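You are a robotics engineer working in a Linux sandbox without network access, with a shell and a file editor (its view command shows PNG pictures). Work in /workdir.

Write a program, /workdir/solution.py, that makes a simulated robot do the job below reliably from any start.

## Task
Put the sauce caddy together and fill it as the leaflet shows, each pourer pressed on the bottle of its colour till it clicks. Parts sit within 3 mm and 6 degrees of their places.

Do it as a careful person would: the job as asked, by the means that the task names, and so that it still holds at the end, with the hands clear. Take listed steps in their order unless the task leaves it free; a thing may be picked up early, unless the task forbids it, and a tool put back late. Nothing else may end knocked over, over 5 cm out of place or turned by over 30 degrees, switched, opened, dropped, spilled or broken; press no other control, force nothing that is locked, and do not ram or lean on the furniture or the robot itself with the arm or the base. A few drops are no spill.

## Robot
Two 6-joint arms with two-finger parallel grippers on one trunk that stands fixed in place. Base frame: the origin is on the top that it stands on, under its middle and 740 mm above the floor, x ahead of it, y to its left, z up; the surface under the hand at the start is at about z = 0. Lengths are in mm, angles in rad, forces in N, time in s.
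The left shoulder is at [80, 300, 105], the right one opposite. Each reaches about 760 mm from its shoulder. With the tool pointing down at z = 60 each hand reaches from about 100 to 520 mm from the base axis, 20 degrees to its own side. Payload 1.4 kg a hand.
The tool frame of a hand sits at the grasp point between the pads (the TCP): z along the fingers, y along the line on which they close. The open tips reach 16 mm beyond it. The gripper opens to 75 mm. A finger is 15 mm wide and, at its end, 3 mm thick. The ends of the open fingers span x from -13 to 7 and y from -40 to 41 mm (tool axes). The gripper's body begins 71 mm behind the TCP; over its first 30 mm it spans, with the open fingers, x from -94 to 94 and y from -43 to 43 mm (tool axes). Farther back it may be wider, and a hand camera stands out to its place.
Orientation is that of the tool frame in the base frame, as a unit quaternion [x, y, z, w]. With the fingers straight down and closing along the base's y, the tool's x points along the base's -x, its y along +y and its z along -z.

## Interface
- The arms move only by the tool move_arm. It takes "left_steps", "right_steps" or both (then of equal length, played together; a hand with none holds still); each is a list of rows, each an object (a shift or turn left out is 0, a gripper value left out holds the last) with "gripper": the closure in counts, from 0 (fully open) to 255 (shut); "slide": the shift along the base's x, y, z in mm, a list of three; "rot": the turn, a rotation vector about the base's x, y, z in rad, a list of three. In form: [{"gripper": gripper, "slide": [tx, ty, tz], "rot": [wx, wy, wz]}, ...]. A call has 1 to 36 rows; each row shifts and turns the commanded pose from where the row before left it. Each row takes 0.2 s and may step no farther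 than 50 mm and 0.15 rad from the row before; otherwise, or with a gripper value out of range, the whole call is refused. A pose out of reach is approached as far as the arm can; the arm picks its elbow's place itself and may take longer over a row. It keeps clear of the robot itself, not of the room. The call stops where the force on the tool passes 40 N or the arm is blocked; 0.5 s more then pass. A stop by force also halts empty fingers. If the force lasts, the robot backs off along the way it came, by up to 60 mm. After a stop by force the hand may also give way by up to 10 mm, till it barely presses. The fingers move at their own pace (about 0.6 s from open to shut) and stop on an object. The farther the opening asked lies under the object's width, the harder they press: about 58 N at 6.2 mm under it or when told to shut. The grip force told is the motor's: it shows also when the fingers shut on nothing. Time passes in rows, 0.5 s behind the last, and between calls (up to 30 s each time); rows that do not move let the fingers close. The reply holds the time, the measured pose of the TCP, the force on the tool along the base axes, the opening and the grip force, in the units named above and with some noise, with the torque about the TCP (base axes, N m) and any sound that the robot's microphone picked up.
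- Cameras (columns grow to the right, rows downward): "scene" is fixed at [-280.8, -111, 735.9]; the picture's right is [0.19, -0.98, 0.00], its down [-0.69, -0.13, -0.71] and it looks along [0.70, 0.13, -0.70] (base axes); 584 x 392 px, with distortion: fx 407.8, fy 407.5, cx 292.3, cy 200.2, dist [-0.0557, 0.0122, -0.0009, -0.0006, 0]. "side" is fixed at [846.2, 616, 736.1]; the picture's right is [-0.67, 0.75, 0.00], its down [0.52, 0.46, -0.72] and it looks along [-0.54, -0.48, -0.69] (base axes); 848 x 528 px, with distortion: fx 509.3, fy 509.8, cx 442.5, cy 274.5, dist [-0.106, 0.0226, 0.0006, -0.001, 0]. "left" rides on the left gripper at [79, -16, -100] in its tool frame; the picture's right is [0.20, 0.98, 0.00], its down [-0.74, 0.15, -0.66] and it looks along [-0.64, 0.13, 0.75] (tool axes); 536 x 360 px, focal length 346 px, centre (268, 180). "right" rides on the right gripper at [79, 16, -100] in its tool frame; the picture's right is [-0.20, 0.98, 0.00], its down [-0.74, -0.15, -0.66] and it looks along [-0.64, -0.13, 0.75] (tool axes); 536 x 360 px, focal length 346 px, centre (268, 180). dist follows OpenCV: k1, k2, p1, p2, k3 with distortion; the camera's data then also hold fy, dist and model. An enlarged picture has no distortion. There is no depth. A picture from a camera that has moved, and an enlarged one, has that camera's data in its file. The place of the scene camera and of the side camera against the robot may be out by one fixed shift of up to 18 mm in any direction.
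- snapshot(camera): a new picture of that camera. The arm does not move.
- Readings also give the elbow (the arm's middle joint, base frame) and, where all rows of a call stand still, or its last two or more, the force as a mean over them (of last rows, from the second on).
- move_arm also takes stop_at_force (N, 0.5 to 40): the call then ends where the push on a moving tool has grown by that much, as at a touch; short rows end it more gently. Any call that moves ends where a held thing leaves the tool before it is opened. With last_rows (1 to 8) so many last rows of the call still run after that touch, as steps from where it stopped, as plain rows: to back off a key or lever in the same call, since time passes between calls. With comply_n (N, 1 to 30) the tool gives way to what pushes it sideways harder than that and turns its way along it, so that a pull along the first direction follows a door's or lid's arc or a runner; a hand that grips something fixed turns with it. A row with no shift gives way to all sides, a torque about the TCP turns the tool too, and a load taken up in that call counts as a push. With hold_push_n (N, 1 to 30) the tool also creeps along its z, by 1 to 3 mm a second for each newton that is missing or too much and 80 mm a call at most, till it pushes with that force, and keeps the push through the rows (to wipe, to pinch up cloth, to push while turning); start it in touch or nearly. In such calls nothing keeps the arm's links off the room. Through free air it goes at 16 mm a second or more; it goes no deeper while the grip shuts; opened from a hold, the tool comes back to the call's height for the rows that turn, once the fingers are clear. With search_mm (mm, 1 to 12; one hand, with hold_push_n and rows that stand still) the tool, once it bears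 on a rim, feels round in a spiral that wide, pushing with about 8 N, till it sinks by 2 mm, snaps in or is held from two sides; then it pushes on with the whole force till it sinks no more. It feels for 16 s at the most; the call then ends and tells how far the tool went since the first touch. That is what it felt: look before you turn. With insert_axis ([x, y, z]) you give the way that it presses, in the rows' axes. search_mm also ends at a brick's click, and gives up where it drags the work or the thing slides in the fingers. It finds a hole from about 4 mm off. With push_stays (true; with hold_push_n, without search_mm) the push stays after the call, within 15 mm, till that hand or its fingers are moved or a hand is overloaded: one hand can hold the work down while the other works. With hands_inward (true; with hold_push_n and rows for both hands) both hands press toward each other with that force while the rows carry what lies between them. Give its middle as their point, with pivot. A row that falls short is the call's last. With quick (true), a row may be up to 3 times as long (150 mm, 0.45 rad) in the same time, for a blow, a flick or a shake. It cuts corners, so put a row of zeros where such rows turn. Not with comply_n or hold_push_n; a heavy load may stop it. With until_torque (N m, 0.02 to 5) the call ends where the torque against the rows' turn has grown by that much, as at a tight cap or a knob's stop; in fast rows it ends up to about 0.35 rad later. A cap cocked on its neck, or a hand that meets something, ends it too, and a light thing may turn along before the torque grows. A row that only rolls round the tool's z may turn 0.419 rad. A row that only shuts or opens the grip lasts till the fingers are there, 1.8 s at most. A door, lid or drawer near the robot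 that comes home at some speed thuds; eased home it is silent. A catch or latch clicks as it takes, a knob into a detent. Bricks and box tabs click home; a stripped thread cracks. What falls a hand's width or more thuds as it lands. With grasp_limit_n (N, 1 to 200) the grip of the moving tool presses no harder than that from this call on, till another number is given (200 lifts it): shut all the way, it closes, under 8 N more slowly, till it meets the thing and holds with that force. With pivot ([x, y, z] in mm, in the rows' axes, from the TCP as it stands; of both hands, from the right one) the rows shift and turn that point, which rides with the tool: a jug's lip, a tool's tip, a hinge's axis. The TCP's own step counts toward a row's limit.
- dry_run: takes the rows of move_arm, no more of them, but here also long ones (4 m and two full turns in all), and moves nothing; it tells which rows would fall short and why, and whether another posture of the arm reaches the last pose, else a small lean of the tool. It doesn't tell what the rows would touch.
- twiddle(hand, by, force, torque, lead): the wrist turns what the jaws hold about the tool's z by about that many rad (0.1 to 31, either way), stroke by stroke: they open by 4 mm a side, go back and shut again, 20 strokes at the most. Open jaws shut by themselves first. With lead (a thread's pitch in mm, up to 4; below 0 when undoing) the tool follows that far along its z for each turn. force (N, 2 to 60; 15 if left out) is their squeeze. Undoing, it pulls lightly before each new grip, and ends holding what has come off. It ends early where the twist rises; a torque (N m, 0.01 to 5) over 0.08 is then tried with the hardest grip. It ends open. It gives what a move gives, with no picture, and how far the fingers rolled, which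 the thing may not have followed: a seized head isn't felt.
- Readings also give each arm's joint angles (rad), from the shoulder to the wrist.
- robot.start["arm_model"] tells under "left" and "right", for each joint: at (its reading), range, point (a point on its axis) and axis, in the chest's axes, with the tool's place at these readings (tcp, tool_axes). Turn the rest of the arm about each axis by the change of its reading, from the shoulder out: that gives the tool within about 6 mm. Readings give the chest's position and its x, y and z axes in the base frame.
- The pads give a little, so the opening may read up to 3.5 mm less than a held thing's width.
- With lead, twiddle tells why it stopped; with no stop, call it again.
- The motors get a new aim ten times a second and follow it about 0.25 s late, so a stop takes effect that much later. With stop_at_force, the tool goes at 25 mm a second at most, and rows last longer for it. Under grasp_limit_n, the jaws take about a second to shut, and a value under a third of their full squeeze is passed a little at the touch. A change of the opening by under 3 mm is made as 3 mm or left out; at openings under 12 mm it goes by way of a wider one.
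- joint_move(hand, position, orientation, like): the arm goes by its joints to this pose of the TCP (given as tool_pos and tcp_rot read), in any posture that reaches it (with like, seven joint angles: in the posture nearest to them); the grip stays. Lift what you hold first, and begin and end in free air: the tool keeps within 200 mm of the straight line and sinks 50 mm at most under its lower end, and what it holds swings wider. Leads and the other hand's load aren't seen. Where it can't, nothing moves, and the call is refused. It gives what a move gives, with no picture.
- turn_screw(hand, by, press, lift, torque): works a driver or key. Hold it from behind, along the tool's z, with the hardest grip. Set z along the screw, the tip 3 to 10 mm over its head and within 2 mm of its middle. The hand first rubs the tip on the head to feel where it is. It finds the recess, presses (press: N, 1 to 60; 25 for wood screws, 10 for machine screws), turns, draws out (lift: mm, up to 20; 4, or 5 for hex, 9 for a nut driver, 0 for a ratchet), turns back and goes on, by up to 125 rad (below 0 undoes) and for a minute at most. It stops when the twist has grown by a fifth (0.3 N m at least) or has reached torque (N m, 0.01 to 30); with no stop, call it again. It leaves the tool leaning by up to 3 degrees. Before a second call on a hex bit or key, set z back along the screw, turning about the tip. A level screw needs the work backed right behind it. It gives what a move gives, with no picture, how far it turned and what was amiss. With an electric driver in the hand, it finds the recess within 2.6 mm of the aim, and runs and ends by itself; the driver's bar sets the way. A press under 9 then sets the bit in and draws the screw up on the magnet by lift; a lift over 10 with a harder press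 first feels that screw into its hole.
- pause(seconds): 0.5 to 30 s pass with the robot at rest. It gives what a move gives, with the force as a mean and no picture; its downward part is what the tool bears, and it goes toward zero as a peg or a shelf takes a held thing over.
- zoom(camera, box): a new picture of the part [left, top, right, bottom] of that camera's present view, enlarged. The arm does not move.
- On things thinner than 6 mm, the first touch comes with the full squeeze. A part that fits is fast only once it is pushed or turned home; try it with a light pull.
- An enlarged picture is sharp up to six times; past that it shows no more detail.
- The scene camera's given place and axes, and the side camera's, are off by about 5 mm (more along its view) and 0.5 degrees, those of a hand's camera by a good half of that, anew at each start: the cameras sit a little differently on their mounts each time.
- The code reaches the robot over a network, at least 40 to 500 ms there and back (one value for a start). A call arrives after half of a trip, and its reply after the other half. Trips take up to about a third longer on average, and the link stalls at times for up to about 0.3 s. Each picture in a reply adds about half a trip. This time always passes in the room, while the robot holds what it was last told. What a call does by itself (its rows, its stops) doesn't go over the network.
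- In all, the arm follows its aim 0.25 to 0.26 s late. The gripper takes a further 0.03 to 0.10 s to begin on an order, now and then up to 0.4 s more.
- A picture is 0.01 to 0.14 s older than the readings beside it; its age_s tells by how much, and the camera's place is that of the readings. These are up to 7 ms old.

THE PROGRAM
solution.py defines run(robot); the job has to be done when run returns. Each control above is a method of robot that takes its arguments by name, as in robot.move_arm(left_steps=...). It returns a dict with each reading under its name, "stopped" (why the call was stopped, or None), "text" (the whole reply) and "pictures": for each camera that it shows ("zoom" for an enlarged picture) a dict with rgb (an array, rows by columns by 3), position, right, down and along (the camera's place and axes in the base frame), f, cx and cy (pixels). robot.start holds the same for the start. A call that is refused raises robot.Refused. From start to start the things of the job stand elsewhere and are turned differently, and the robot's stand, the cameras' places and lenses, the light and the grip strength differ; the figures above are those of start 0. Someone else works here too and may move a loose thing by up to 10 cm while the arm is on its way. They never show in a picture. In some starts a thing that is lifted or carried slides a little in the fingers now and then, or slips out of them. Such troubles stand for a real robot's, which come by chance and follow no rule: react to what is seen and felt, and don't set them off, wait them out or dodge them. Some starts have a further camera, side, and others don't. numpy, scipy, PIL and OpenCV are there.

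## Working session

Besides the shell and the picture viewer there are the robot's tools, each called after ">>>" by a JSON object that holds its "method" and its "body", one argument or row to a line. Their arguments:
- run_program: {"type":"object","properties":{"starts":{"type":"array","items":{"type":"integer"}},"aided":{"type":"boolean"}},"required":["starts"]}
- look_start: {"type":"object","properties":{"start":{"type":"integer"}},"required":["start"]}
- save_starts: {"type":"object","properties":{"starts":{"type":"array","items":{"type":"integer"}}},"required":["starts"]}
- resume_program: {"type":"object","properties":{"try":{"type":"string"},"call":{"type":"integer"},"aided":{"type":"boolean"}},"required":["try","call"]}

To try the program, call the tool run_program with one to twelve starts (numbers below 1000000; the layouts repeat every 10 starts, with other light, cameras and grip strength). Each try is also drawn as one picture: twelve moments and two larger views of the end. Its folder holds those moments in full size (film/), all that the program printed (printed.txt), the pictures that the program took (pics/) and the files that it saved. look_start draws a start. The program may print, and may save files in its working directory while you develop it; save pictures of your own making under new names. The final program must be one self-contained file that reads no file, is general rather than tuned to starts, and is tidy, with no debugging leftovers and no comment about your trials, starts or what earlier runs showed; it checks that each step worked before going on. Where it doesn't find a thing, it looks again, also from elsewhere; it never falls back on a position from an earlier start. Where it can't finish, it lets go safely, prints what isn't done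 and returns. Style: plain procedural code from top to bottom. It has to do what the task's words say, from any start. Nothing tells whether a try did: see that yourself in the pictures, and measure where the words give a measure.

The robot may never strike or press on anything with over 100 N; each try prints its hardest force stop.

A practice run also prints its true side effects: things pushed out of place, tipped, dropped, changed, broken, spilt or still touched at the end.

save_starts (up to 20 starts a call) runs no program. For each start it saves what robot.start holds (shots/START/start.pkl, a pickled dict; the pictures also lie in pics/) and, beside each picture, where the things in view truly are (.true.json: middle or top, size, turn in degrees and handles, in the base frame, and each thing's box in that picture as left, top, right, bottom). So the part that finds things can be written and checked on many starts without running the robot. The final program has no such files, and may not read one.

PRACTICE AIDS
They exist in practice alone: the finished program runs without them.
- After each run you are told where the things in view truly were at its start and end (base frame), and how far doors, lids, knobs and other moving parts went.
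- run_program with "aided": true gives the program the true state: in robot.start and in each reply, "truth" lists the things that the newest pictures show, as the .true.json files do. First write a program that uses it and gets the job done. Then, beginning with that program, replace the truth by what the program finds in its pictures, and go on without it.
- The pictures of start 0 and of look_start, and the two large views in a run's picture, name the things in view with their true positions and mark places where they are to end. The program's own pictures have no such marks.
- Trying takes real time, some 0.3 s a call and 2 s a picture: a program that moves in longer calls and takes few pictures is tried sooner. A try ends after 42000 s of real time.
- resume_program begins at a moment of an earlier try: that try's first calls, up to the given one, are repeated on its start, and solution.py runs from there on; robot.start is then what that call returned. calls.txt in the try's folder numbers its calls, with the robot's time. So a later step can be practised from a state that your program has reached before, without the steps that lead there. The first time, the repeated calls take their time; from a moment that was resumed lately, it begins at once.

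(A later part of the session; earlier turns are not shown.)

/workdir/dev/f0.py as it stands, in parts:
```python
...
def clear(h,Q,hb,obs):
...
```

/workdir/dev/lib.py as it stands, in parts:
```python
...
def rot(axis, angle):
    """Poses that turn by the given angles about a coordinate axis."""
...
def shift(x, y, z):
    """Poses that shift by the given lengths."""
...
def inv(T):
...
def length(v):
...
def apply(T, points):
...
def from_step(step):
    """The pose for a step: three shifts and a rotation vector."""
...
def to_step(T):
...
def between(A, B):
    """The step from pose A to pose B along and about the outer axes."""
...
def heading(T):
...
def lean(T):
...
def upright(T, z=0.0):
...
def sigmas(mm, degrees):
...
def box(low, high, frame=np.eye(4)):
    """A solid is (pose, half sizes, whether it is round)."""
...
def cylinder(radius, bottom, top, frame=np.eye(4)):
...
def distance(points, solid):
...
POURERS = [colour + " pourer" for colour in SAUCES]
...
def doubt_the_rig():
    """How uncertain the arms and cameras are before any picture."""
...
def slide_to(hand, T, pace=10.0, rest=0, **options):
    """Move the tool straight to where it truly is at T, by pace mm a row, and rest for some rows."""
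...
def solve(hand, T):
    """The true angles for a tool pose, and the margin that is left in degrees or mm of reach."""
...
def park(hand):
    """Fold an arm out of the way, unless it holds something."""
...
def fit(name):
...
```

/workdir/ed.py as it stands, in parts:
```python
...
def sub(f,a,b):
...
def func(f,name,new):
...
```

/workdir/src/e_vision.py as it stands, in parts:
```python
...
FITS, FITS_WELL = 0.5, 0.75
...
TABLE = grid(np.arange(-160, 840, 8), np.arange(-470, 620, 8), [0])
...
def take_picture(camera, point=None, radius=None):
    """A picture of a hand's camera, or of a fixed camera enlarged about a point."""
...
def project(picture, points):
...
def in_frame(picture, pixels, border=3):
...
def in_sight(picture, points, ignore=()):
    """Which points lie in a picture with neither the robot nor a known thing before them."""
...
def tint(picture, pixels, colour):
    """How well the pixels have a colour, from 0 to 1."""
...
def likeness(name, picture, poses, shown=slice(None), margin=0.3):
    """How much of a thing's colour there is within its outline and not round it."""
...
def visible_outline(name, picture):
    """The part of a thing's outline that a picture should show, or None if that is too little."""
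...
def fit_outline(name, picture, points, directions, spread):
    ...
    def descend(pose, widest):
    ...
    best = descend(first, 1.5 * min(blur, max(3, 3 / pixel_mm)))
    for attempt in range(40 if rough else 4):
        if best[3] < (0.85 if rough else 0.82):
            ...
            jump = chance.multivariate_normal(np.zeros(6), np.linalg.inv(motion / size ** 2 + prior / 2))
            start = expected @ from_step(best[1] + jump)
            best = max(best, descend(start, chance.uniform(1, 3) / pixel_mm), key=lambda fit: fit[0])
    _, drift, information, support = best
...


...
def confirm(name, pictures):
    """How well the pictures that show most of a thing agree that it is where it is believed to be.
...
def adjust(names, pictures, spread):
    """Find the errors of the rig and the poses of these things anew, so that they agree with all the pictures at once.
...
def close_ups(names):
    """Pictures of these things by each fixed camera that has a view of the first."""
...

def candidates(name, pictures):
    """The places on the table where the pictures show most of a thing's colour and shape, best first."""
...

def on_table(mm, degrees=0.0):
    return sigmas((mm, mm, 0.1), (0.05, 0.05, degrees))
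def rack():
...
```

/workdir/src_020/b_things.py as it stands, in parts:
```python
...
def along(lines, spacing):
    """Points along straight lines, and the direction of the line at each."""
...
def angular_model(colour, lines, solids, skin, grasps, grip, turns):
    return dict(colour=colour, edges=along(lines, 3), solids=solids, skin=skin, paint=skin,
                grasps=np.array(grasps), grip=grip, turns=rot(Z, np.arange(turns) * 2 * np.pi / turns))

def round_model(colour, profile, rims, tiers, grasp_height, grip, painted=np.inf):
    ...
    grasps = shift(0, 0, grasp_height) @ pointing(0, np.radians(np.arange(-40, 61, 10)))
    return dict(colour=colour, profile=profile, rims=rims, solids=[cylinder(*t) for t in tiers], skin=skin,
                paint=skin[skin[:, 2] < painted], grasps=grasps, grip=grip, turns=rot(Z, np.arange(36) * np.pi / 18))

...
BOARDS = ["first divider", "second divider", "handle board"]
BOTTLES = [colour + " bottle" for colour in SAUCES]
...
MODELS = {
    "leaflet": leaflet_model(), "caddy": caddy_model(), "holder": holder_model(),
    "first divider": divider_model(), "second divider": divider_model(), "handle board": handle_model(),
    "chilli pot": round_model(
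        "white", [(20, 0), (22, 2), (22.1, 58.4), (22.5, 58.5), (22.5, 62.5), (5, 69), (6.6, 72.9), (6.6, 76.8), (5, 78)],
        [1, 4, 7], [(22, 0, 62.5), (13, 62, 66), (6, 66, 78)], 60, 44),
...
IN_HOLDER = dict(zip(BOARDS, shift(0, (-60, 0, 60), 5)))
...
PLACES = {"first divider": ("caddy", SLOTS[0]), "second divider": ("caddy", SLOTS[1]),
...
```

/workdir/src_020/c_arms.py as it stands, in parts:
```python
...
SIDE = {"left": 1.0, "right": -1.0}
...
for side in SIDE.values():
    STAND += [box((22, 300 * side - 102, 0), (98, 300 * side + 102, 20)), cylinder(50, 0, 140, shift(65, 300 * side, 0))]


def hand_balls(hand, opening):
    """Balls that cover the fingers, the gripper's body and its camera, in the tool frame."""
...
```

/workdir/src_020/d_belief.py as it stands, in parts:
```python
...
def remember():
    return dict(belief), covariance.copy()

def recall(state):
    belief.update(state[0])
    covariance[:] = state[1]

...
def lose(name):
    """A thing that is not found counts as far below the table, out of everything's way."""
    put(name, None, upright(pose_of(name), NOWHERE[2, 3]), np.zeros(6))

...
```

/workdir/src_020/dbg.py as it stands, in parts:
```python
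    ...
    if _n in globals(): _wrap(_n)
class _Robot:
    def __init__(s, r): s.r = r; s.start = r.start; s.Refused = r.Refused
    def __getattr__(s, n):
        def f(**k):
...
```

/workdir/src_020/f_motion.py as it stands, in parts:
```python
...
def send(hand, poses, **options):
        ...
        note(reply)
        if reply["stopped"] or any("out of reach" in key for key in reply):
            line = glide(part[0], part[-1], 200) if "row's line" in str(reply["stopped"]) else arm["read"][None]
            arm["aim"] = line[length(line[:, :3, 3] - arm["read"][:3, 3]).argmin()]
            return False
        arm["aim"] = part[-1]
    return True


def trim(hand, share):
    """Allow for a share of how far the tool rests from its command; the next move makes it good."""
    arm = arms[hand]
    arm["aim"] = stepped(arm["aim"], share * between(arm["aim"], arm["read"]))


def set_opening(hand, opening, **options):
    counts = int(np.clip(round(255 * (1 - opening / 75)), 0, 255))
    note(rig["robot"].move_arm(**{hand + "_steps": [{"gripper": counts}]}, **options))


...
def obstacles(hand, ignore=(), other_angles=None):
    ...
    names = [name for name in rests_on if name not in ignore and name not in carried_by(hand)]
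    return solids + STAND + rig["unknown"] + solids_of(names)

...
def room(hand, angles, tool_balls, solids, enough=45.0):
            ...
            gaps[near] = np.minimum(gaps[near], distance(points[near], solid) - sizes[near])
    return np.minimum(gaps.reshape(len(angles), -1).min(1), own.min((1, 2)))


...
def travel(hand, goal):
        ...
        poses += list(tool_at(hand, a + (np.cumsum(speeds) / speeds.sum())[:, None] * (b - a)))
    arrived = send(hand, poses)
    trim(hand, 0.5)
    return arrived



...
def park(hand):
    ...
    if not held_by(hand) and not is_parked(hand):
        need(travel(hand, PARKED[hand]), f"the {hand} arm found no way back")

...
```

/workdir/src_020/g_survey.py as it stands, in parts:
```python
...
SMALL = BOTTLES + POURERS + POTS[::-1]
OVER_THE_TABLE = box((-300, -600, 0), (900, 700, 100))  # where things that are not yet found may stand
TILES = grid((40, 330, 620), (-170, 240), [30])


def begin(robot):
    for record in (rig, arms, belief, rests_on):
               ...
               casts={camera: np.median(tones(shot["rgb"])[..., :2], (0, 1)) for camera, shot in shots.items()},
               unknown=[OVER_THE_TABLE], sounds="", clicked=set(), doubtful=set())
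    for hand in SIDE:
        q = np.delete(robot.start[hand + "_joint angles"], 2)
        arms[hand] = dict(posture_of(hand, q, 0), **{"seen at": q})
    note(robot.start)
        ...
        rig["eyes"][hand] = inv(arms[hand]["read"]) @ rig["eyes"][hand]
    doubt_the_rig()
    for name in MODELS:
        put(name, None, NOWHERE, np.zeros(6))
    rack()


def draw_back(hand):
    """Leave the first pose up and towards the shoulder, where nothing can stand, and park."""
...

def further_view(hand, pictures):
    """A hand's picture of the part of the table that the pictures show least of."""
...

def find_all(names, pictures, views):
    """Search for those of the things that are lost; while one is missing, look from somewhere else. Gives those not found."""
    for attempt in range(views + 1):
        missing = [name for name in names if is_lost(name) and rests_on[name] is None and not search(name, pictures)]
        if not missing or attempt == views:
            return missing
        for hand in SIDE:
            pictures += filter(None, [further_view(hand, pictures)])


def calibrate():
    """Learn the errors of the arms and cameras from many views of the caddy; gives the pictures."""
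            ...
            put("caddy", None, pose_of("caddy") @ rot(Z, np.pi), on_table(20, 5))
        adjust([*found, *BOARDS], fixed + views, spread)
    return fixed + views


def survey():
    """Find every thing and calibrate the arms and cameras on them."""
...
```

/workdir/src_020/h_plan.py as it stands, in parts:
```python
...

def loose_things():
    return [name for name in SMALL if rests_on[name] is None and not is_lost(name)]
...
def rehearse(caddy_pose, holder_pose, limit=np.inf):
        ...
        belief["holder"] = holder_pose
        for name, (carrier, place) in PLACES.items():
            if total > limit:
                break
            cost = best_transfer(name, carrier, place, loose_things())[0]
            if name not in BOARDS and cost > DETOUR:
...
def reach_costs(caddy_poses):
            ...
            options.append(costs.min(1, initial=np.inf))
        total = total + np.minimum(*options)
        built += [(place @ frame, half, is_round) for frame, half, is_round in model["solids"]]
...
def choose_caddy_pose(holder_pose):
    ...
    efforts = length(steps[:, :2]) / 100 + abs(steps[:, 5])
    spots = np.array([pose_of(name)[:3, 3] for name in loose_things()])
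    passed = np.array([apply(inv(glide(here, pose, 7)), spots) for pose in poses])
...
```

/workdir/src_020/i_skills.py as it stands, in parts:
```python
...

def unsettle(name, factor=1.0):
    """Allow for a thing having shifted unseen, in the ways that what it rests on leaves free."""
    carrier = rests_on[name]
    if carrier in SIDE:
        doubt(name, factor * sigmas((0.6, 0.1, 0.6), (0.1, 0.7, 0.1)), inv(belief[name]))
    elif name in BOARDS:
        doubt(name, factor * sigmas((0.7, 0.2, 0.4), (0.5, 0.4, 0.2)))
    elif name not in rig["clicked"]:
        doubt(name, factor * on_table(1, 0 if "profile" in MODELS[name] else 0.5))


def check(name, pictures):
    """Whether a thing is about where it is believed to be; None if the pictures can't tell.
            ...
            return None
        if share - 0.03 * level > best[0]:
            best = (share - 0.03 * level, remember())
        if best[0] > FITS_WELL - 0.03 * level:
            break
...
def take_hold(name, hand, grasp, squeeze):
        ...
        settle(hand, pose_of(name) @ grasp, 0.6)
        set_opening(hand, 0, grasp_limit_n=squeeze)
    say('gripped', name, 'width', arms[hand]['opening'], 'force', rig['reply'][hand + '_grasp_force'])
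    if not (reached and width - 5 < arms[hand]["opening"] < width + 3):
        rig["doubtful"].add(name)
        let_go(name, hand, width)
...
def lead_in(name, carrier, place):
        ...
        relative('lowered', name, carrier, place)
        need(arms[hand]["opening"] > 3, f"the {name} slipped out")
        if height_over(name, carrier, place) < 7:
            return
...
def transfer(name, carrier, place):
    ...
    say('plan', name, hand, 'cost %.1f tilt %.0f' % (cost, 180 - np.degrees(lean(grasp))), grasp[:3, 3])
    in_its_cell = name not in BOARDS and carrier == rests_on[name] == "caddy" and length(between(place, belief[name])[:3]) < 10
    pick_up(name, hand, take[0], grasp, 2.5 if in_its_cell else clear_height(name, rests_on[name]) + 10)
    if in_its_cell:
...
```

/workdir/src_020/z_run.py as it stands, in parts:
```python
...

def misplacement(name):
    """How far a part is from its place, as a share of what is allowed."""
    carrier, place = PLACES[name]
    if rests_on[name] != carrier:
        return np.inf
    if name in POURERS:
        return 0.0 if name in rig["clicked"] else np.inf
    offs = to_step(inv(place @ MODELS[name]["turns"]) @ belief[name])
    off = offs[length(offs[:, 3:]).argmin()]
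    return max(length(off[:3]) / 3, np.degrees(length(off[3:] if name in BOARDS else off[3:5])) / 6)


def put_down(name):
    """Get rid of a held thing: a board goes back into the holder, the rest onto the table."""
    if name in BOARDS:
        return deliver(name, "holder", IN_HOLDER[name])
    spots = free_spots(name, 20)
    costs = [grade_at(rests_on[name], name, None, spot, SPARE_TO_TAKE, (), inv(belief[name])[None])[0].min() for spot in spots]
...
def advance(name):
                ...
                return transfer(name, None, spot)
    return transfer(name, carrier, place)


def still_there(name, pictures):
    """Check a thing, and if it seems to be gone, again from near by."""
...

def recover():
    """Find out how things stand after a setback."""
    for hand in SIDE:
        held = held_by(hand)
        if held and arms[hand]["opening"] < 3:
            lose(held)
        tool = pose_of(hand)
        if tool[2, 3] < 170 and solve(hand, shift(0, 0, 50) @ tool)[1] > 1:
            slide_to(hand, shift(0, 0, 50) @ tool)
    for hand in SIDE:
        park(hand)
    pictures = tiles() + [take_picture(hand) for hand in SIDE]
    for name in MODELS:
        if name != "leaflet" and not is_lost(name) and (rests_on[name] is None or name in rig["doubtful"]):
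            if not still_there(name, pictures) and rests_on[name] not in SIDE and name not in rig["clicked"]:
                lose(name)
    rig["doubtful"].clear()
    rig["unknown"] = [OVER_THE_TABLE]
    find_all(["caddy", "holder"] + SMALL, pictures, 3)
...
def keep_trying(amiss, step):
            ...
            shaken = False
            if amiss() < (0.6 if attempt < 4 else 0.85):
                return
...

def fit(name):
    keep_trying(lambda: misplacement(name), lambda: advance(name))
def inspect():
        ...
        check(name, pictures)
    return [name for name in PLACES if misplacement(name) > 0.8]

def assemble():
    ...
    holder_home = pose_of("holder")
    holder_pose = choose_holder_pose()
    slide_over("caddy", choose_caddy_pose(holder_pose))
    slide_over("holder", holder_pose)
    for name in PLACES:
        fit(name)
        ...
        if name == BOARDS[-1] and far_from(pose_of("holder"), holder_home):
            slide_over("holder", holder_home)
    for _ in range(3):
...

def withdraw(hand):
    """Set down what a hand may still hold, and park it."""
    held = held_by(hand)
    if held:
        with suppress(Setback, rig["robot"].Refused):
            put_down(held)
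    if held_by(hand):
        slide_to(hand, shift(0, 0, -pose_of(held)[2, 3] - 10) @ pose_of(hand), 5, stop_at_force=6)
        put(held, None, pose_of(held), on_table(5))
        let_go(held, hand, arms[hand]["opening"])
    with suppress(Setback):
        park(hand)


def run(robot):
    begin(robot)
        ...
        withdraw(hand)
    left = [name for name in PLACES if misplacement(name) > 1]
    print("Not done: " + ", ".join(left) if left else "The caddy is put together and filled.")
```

```bash
cd /workdir && cat > e_tmp.py <<'E'
from ed import *
sub('e_vision.py','''            start = expected @ from_step(best[1] + jump)
            best = max(best, descend(start, chance.uniform(1, 3) / pixel_mm), key=lambda fit: fit[0])''','''            fit = descend(expected @ from_step(best[1] + jump), chance.uniform(1, 3) / pixel_mm)
            best = fit if fit[0] > best[0] else best''')
sub('e_vision.py','for attempt in range(40 if rough else 4):','for _ in range(40 if rough else 4):')
# stances
sub('b_things.py','''    return dict(colour=colour, edges=along(lines, 3), solids=solids, skin=skin, paint=skin,
''','''    return dict(colour=colour, edges=along(lines, 3), solids=solids, skin=skin, paint=skin,
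''')
sub('b_things.py','''    return dict(colour=colour, profile=profile, rims=rims, solids=[cylinder(*t) for t in tiers], skin=skin,
''','''    lying = shift(-profile[-1, 1] / 2, 0, tiers[0][0]) @ rot(Y, np.pi / 2)
    return dict(colour=colour, profile=profile, rims=rims, solids=[cylinder(*t) for t in tiers], skin=skin, lying=lying,
''')
sub('c_arms.py','''    STAND += [box((22, 300 * side - 102, 0), (98, 300 * side + 102, 20)), cylinder(50, 0, 140, shift(65, 300 * side, 0))]
''','''    STAND += [box((22, 300 * side - 102, 0), (98, 300 * side + 102, 20)), cylinder(50, 0, 140, shift(65, 300 * side, 0))]
# The robot keeps its arms a little farther than that from their own feet.
FEET = [solid for y in (-300, 300) for solid in (cylinder(60, 0, 120, shift(65, y, 0)), box((22, y - 105, 0), (98, y + 105, 50)))]
''')
sub('d_belief.py','''    return dict(belief), covariance.copy()''','''    return dict(belief), dict(rests_on), covariance.copy()''')
sub('d_belief.py','''    covariance[:] = state[1]''','''    rests_on.update(state[1])
    covariance[:] = state[2]''')
sub('d_belief.py','''    put(name, None, upright(pose_of(name), NOWHERE[2, 3]), np.zeros(6))''','''    rig["last seen"][name] = pose_of(name)
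    put(name, None, NOWHERE, np.zeros(6))''')
func('e_vision.py','candidates','''def candidates(name, pictures, stance):
    """The poses on the table, or on the caddy's floor, at which the pictures show most of a thing's colour and shape."""
    model, parts = MODELS[name], {part: stance @ inv(pose_of(name)) @ pose_of(part) for part in [name] + carried_by(name)}
    small, size = "profile" in model, length(apply(stance, model["skin"])[:, :2]).max()
    turns = np.arange(1 if small and lean(stance) < 1 else 8) * np.pi / 4
    floors = TABLE + (0, 0, 6) * small * (abs(apply(inv(pose_of("caddy")), TABLE)) < (93, 64, 50)).all(1)[:, None]
    spots = floors + apply(stance, model["paint"]).mean(0) * (0, 0, 1)
    cameras, hits = [inv(camera_pose(picture)) for picture in pictures], 0
    for picture, camera in zip(pictures, cameras):
        pixels = project(picture, apply(camera, spots))
        hits = hits + tint(picture, pixels, model["colour"]) * in_frame(picture, pixels)
    solids = STAND + solids_of([other for other in rests_on if other not in parts])
    free = np.min([distance(spots, solid) for solid in solids], 0) > 13
    chosen = chance.permutation(np.flatnonzero(free & (hits > 0.3)))[:16000 // len(turns) // len(parts)]
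    if not len(chosen):
        return []
    floors, spots, sights = floors[chosen], spots[chosen], []
    for picture, camera in zip(pictures, cameras):
        eye = inv(camera)[:3, 3]
        behind = eye + (spots - eye) * (eye[2] - floors[:, 2:] - 2) / (eye[2] - spots[:, 2:])
        sights.append(in_sight(picture, behind if small and name not in rig["last seen"] else spots, parts))
    sights = np.array(sights)

    def score(places, index):
        total, poses = np.zeros(len(places)), shift(*places[:, :3].T) @ rot(Z, places[:, 3])
        for picture, camera, shown in zip(pictures, cameras, sights[:, index]):
            if shown.any():
                total[shown] += sum(likeness(part, picture, camera @ poses[shown] @ pose) for part, pose in parts.items())
        return total / len(parts) - 0.08 * sights[:, index].sum(0)

    index = np.repeat(np.arange(len(spots)), len(turns))
    places = np.c_[floors[index], np.tile(turns, len(spots))]
    scores, found = score(places, index), []
    while len(found) < 8 and scores.max() > 0.03:
        k = scores.argmax()
        best = places[k]
        for scale in (0.3, 0.12, 0.05) if len(turns) > 1 else (0.1,):
            tries = best + scale * chance.normal(size=(100, 4)) * (size, size, 0, 1.2 * (len(turns) > 1))
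            marks = score(tries, np.full(len(tries), index[k]))
            best = tries[marks.argmax()]
        found.append((marks.max(), shift(*best[:3]) @ rot(Z, best[3]) @ stance))
        scores[(length(places[:, :2] - places[k, :2]) < max(size, 35)) & (places[:, 3] == places[k, 3])] = 0
    return [pose for _, pose in sorted(found, key=lambda entry: -entry[0])]
''')
func('e_vision.py','on_table','''def on_table(mm, degrees=0.0, pose=np.eye(4)):
    """Sigmas for a thing that slides and turns on a level top, in its own axes."""
    return (sigmas((mm, mm, 0.1), (0.05, 0.05, degrees)).reshape(2, 3) ** 2 @ pose[:3, :3] ** 2).ravel() ** 0.5
''')
func('e_vision.py','search','''def guesses(name, pictures):
    """Where a lost thing may be, the likeliest first: what it rests on, its pose on that, and the sigmas."""
    model, last = MODELS[name], rig["last seen"].get(name)
    seats = [("holder", IN_HOLDER[name])] if name in BOARDS else []
    for sigma in (sigmas((1, 0.7, 0.3), 0.3), sigmas((8, 3, 7), (4, 4, 1))):
        for carrier, place in seats + [PLACES[name]] if name in PLACES and last is not None else []:
            if length((pose_of(carrier) @ place - last)[:2, 3]) < 80:
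                yield carrier, place, sigma
    stances = [] if name in BOARDS else [np.eye(4)] + ([model["lying"]] if "lying" in model and last is not None else [])
    for stance in stances:
        for pose in candidates(name, pictures, stance)[:8 if last is None else 4]:
            if name == "caddy" and last is not None and np.cos(heading(pose) - heading(last)) < 0:
                pose = pose @ rot(Z, np.pi)
            carrier = "caddy" if (pose @ inv(stance))[2, 3] > 3 else None
            yield carrier, inv(pose_of(carrier)) @ pose, on_table(6, 0 if "profile" in model and lean(pose) < 1 else 6, pose)


def search(name, pictures, least):
    """Find a lost thing: the guess is kept whose outline fits best, if more than the least share of it does."""
    before = remember()
    best = (least, before)
    for guess in guesses(name, pictures):
        put(name, *guess)
        parts = [name] + carried_by(name)
        views = [picture for picture in pictures if visible_outline(name, picture)]
        views += close_ups(parts) if len(views) < 5 else []
        share = confirm(name, views)
        if share:
            shares = [share] + [confirm(part, views) for part in parts[1:]]
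            share = np.mean([share for share in shares if share is not None])
            best = (share, remember()) if share > best[0] else best
        say('guess', name, guess[0], 'lean %.0f' % np.degrees(lean(guess[1])), pose_of(name)[:3, 3], share)
        recall(before)
        if best[0] > FITS_WELL - 0.05:
            break
    recall(best[1])
    return not is_lost(name)
''')
# taboo and drops
sub('f_motion.py','''            arm["aim"] = line[length(line[:, :3, 3] - arm["read"][:3, 3]).argmin()]
            return False
        arm["aim"] = part[-1]
    return True
''','''            arm["aim"] = line[length(line[:, :3, 3] - arm["read"][:3, 3]).argmin()]
        else:
            arm["aim"] = part[-1]
        held = held_by(hand)
        if held and ("left the tool" in str(reply["stopped"]) or arm["opening"] < 3):
            lose(held)
            raise Setback(f"the {held} slipped out")
        if stopped:
            return False
    return True


def shun(hand):
    """Keep away from the posture at which an arm has just been stopped."""
    arms[hand]["stopped at"].append(landmarks(hand, true_angles(hand, arms[hand])))
''')
sub('f_motion.py','''        if reply["stopped"] or any("out of reach" in key for key in reply):
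''','''        stopped = reply["stopped"] or any("out of reach" in key for key in reply)
        if stopped:
''')
sub('f_motion.py','''    return np.minimum(gaps.reshape(len(angles), -1).min(1), own.min((1, 2)))
''','''    gaps = np.minimum(gaps.reshape(len(angles), -1).min(1), own.min((1, 2)))
    if arms[hand]["stopped at"]:
        closeness = np.exp(-(cdist(landmarks(hand, angles), arms[hand]["stopped at"]) / 50) ** 2).sum(1)
        gaps = np.minimum(gaps, 2.8 / (closeness + 1e-3))
    return gaps
''')
sub('f_motion.py','return solids + STAND + rig["unknown"]','return solids + STAND + FEET + rig["unknown"]')
sub('f_motion.py','''    arrived = send(hand, poses)
    trim(hand, 0.5)
''','''    arrived = send(hand, poses)
    trim(hand, 0.5)
    if not arrived:
        shun(hand)
''')
sub('f_motion.py','''        need(travel(hand, PARKED[hand]), f"the {hand} arm found no way back")''','''        need(any(travel(hand, PARKED[hand]) for _ in range(4)), f"the {hand} arm found no way back")''')
sub('g_survey.py','''clicked=set(), doubtful=set())
''','''clicked=set(), doubtful=set(), **{"last seen": {}})
''')
sub('g_survey.py','**{"seen at": q})','**{"seen at": q, "stopped at": []})')
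func('g_survey.py','further_view','''def further_view(hand, pictures, near=None):
    """A hand's picture of what the pictures show least of: of the whole table, or near a pose."""
    spots = TABLE[::23 if near is None else 2] + (0, 0, 20)
    reach = length(spots[:, :2] - (60, 300 * SIDE[hand]))
    spots = spots[(reach < 620) & (abs(spots[:, 1] - 50) < 370) & (spots[:, 0] > -100) if near is None
                  else length(spots[:, :2] - near[:2, 3]) < 110]
    spots = spots[np.min([distance(spots, solid) for solid in STAND + solids_of(rests_on)], 0) > 13]
    if not len(spots):
        return None
    looks = sum(in_sight(picture, spots) * (1.0 if picture["camera"] in SIDE else 0.4) for picture in pictures)
    return view_of(hand, spots[looks <= np.percentile(looks, 25)], 280 if near is None else 200, 480, 25, pictures)
''')
func('g_survey.py','find_all','''def find_all(names, pictures, views):
    """Search for those of the things that are lost; while one is missing, look from somewhere else. Gives those not found."""
    for attempt in range(views + 1):
        least = FITS + 0.12 * (1 - attempt / views)
        missing = [name for name in names if is_lost(name) and rests_on[name] is None and not search(name, pictures, least)]
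        if not missing or attempt == views:
            return missing
        near = rig["last seen"].get(missing[0]) if attempt < views - 1 else None
        for hand in SIDE:
            pictures += filter(None, [further_view(hand, pictures, near)])
''')
# skills
func('i_skills.py','unsettle','''def unsettle(name, factor=1.0):
    """Allow for a thing having shifted unseen, in the ways that what it rests on leaves free."""
    carrier, pose = rests_on[name], belief[name]
    if carrier in SIDE:
        doubt(name, factor * sigmas((0.6, 0.1, 0.6), (0.1, 0.7, 0.1)), inv(pose))
    elif name in BOARDS:
        doubt(name, factor * sigmas((0.7, 0.2, 0.4), (0.5, 0.4, 0.2)))
    elif carrier in BOTTLES:
        doubt(name, factor * sigmas(0.4, (0.7, 0.7, 0)) * (name not in rig["clicked"]))
    else:
        doubt(name, factor * on_table(1, 0.5 if name not in SMALL else 1.5 * (lean(pose) > 1), pose))
''')
sub('i_skills.py','''        if share - 0.03 * level > best[0]:
''','''        if share - 0.04 * level > max(best[0], FITS - 0.02):
''')
sub('i_skills.py','''            best = (share - 0.03 * level, remember())
        if best[0] > FITS_WELL - 0.03 * level:''','''            best = (share - 0.04 * level, remember())
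        if best[0] > FITS_WELL - 0.04 * level:''')
sub('i_skills.py','''        set_opening(hand, 0, grasp_limit_n=squeeze)
''','''        set_opening(hand, 0, grasp_limit_n=squeeze)
    else:
        shun(hand)
''')
sub('i_skills.py','''        need(arms[hand]["opening"] > 3, f"the {name} slipped out")
        if height''','''        if height''')
sub('i_skills.py','''    need(arms[hand]["opening"] > 3, f"the {name} slipped out")
''','')
sub('i_skills.py','''    in_its_cell = name not in BOARDS and carrier == rests_on[name] == "caddy" and length(between(place, belief[name])[:3]) < 10
''','''    in_its_cell = name not in BOARDS and carrier == rests_on[name] and length(between(place, belief[name])[:5] * (1, 1, 1, 50, 50)) < 10 and carrier == "caddy"
''')
E
python3 e_tmp.py; grep -n "in_its_cell =" src/i_skills.py
```

```text
234:    in_its_cell = name not in BOARDS and carrier == rests_on[name] and length(between(place, belief[name])[:5] * (1, 1, 1, 50, 50)) < 10 and carrier == "caddy"
```

```bash
cd /workdir && cat > e_tmp.py <<'E'
from ed import *
sub('i_skills.py','''carrier == rests_on[name] and length(between(place, belief[name])[:5] * (1, 1, 1, 50, 50)) < 10 and carrier == "caddy"''','''carrier == rests_on[name] == "caddy" and length((place - belief[name])[:3, 3]) < 10''')
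func('z_run.py','misplacement','')
sub('h_plan.py','''def loose_things():''','''def misplacement(name):
    """How far a part is from its place, as a share of what is allowed."""
    carrier, place = PLACES[name]
    if rests_on[name] != carrier:
        return np.inf
    if name in POURERS:
        return 0.0 if name in rig["clicked"] else np.inf
    offs = to_step(inv(place @ MODELS[name]["turns"]) @ belief[name])
    off = offs[length(offs[:, 3:]).argmin()]
    return max(length(off[:3]) / 3, np.degrees(length(off[3:] if name in BOARDS else off[3:5])) / 6)


def unfinished(share=1.0):
    return [name for name in PLACES if misplacement(name) > share]


def loose_things():''')
sub('h_plan.py','''        for name, (carrier, place) in PLACES.items():
            if total > limit:
                break
''','''        for name in unfinished():
            carrier, place = PLACES[name]
            if total > limit:
                break
''')
sub('h_plan.py','''        for hand in SIDE:
            taking = grade_at(hand, name, rests_on[name], pose_of(name), SPARE_TO_TAKE, loose_things() + ["caddy"])''','''        for hand in SIDE if misplacement(name) > 1 else []:
            taking = grade_at(hand, name, rests_on[name], pose_of(name), SPARE_TO_TAKE, loose_things() + ["caddy"])''')
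sub('h_plan.py','total = total + np.minimum(*options)','total = total + (np.minimum(*options) if options else 0)')
sub('h_plan.py','''    spots = np.array([pose_of(name)[:3, 3] for name in loose_things()])''','''    spots = np.reshape([pose_of(name)[:3, 3] for name in loose_things()], (-1, 3))''')
sub('z_run.py','''    return transfer(name, carrier, place)


def still''','''    return transfer(name, carrier, place) if cost < np.inf else arrange()


def still''')
func('z_run.py','recover','''def recover():
    """Find out how things stand after a setback."""
    for hand in SIDE:
        raised = shift(0, 0, 50) @ pose_of(hand)
        if raised[2, 3] < 220 and solve(hand, raised)[1] > 1:
            slide_to(hand, raised)
    for hand in SIDE:
        park(hand)
    pictures = tiles() + [take_picture(hand) for hand in SIDE]
    for name in MODELS:
        if name != "leaflet" and not is_lost(name) and (rests_on[name] is None or name in rig["doubtful"]):
            if not still_there(name, pictures) and rests_on[name] not in SIDE and name not in rig["clicked"]:
                lose(name)
    rig["doubtful"].clear()
    rig["unknown"] = [shift(0, 0, 60 * any(map(is_lost, BOARDS))) @ OVER_THE_TABLE[0], *OVER_THE_TABLE[1:]]
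    find_all(["caddy", "holder"] + BOARDS + SMALL, pictures, 4)
    rig["unknown"] = []
'''.replace('''[shift(0, 0, 60 * any(map(is_lost, BOARDS))) @ OVER_THE_TABLE[0], *OVER_THE_TABLE[1:]]''','''[over_the_table(160 if is_lost("handle board") else 100)]'''))
sub('g_survey.py','''OVER_THE_TABLE = box((-300, -600, 0), (900, 700, 100))  # where things that are not yet found may stand
''','')
sub('g_survey.py','''def begin(robot):''','''def over_the_table(height):
    """Where things that are not found may stand."""
    return box((-300, -600, 0), (900, 700, height))


def begin(robot):''')
sub('g_survey.py','unknown=[OVER_THE_TABLE]','unknown=[over_the_table(100)]')
sub('z_run.py','if amiss() < (0.6 if attempt < 4 else 0.85):','if amiss() < (0.55 if attempt < 3 else 0.7 if attempt < 6 else 0.9):')
sub('z_run.py','''def fit(name):''','''def arrange():
    """Slide the caddy and the holder to where the rest of the job is in reach, if they are not there."""
    holder_pose = choose_holder_pose()
    slide_over("caddy", choose_caddy_pose(holder_pose))
    slide_over("holder", holder_pose)


def fit(name):''')
sub('z_run.py','''    holder_pose = choose_holder_pose()
    slide_over("caddy", choose_caddy_pose(holder_pose))
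    slide_over("holder", holder_pose)
    for name in PLACES:''','''    with suppress(Setback):
        arrange()
    for name in PLACES:''')
sub('z_run.py','''            slide_over("holder", holder_home)''','''            with suppress(Setback):
                slide_over("holder", holder_home)''')
sub('z_run.py','return [name for name in PLACES if misplacement(name) > 0.8]','return unfinished(0.7)')
func('z_run.py','withdraw','''def withdraw(hand):
    """Set down what a hand may still hold, and park it."""
    troubles = Setback, rig["robot"].Refused
    with suppress(*troubles):
        if held_by(hand):
            put_down(held_by(hand))
    with suppress(*troubles):
        held = held_by(hand)
        if held:
            slide_to(hand, shift(0, 0, -pose_of(held)[2, 3] - 10) @ pose_of(hand), 5, stop_at_force=6)
            put(held, None, pose_of(held), on_table(5))
            let_go(held, hand, arms[hand]["opening"])
    with suppress(*troubles):
        park(hand)
''')
sub('z_run.py','''    left = [name for name in PLACES if misplacement(name) > 1]
    print("Not done: " + ", ".join(left) if left else''','''    print("Not done: " + ", ".join(unfinished()) if unfinished() else''')
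E
python3 e_tmp.py; ./build.sh dbg; sed -n '/^def assemble/,/^def withdraw/p' src/z_run.py; grep -n "upright(" src/*.py
```

```text
def assemble():
    survey()
    holder_home = pose_of("holder")
    with suppress(Setback):
        arrange()
    for name in PLACES:
        fit(name)
        if name in POURERS:
            fit(PLACES[name][0])
        if name == BOARDS[-1] and far_from(pose_of("holder"), holder_home):
            with suppress(Setback):
                slide_over("holder", holder_home)
    for _ in range(3):
        astray = inspect()
        say('INSPECT', astray, np.array([3 * misplacement(name) for name in PLACES]))
        if not astray:
            break
        for name in astray:
            fit(name)


def withdraw(hand):
src/a_head.py:88:def upright(T, z=0.0):
src/i_skills.py:265:    put(name, None, upright(pose_of(hand) @ inv(grip)), on_table(1.5, 1.5))
```

```bash
cd /workdir && cat > e_tmp.py <<'E'
from ed import *
sub('g_survey.py','''    doubt_the_rig()
    for name in MODELS:
        put(name, None, NOWHERE, np.zeros(6))
    rack()


def draw''','''    forget()


def forget():
    """Know nothing of the table, and only roughly how the arms and cameras err."""
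    rig["unknown"] = [over_the_table(100)]
    doubt_the_rig()
    for name in MODELS:
        put(name, None, NOWHERE, np.zeros(6))
    rack()


def draw''')
sub('g_survey.py','''               unknown=[over_the_table(100)], sounds''','''               sounds''')
sub('g_survey.py','''        adjust([*found, *BOARDS], fixed + views, spread)
''','''        adjust([*found, *BOARDS], fixed + views, spread)
    shares = [observe(name, picture) for picture in fixed for name in ("caddy", "handle board")]
    say('AGREE', shares)
    need(sum(share is not None and share < FITS for share in shares) < 2, "the cameras disagree")
''')
sub('g_survey.py','''    for hand in SIDE:
        draw_back(hand)
    pictures = overviews()
''','''    for hand in SIDE:
        park(hand)
    forget()
    pictures = overviews()
''')
sub('z_run.py','''def assemble():
    survey()
''','''def assemble():
    for hand in SIDE:
        draw_back(hand)
    try:
        survey()
    except Setback as setback:
        say('SETBACK', setback)
        survey()
''')
sub('dbg.py','''class _Robot:
    def __init__(s, r): s.r = r; s.start = r.start; s.Refused = r.Refused
''','''_S = int(os.getcwd().split('start')[-1]) if 'start' in os.getcwd() else -1
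class _Robot:
    def __init__(s, r):
        s.r = r; s.start = dict(r.start); s.Refused = r.Refused
        if _S in globals().get('NO_SIDE', ()): s.start['pictures'] = {k: v for k, v in r.start['pictures'].items() if k != 'side'}
''')
E
python3 e_tmp.py; cat > src/extra_drop.py <<'E'


NO_SIDE = (70, 73, 75, 77)
DROPS = {72: {'first divider': 'up', 'red pourer': 'tip', 'blue pourer': 'lined', 'chilli pot': 'tip', 'yellow bottle': 'lined'},
         78: {'handle board': 'lined', 'red bottle': 'tip', 'yellow pourer': 'cell', 'toothpick pot': 'tip', 'blue pourer': 'off'}}
def _drop(name, mode):
    hand = rests_on[name]; DROPS[_S].pop(name); say('DROP', name, mode)
    if mode == 'tip':
        T = shift(0, 0, 25) @ pose_of(hand); slide_to(hand, T)
        T = max([T @ rot(Y, a) for a in (-1, 1)], key=lambda T: solve(hand, T)[1]); slide_to(hand, T)
    if mode == 'cell':
        slide_to(hand, shift(*(pose_of('caddy')[:3, 1] * -58)) @ shift(0, 0, 60) @ pose_of(hand))
    if mode == 'off':
        slide_to(hand, shift(*(pose_of('caddy')[:3, 1] * 3)) @ pose_of(hand))
    set_opening(hand, 75); set_opening(hand, 75); set_opening(hand, 0 if mode != 'lined' and mode != 'up' else 60); lose(name); raise Setback('dropped ' + name)
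_pick_up0, _line_up0 = pick_up, line_up
def pick_up(name, *a):
    _pick_up0(name, *a); mode = DROPS.get(_S, {}).get(name)
    if mode in ('up', 'tip', 'cell') and (mode != 'cell'): _drop(name, mode)
def line_up(name, *a, **k):
    _line_up0(name, *a, **k); mode = DROPS.get(_S, {}).get(name)
    if mode == 'cell':
        hand = rests_on[name]; DROPS[_S][name] = 'x'
        P = pose_of('caddy') @ shift(59, -29.5, 48) @ rot(Z, 0)
        c, w = grade_at(hand, name, None, P, 8, (), inv(belief[name])[None])
        travel(hand, solve(hand, w[c[:, 0].argmin(), 0, 0])[0]); _drop(name, 'x')
    if mode in ('lined', 'off'): _drop(name, mode)
E
./build.sh dbg extra_drop.py
```

```text
(no output)
```

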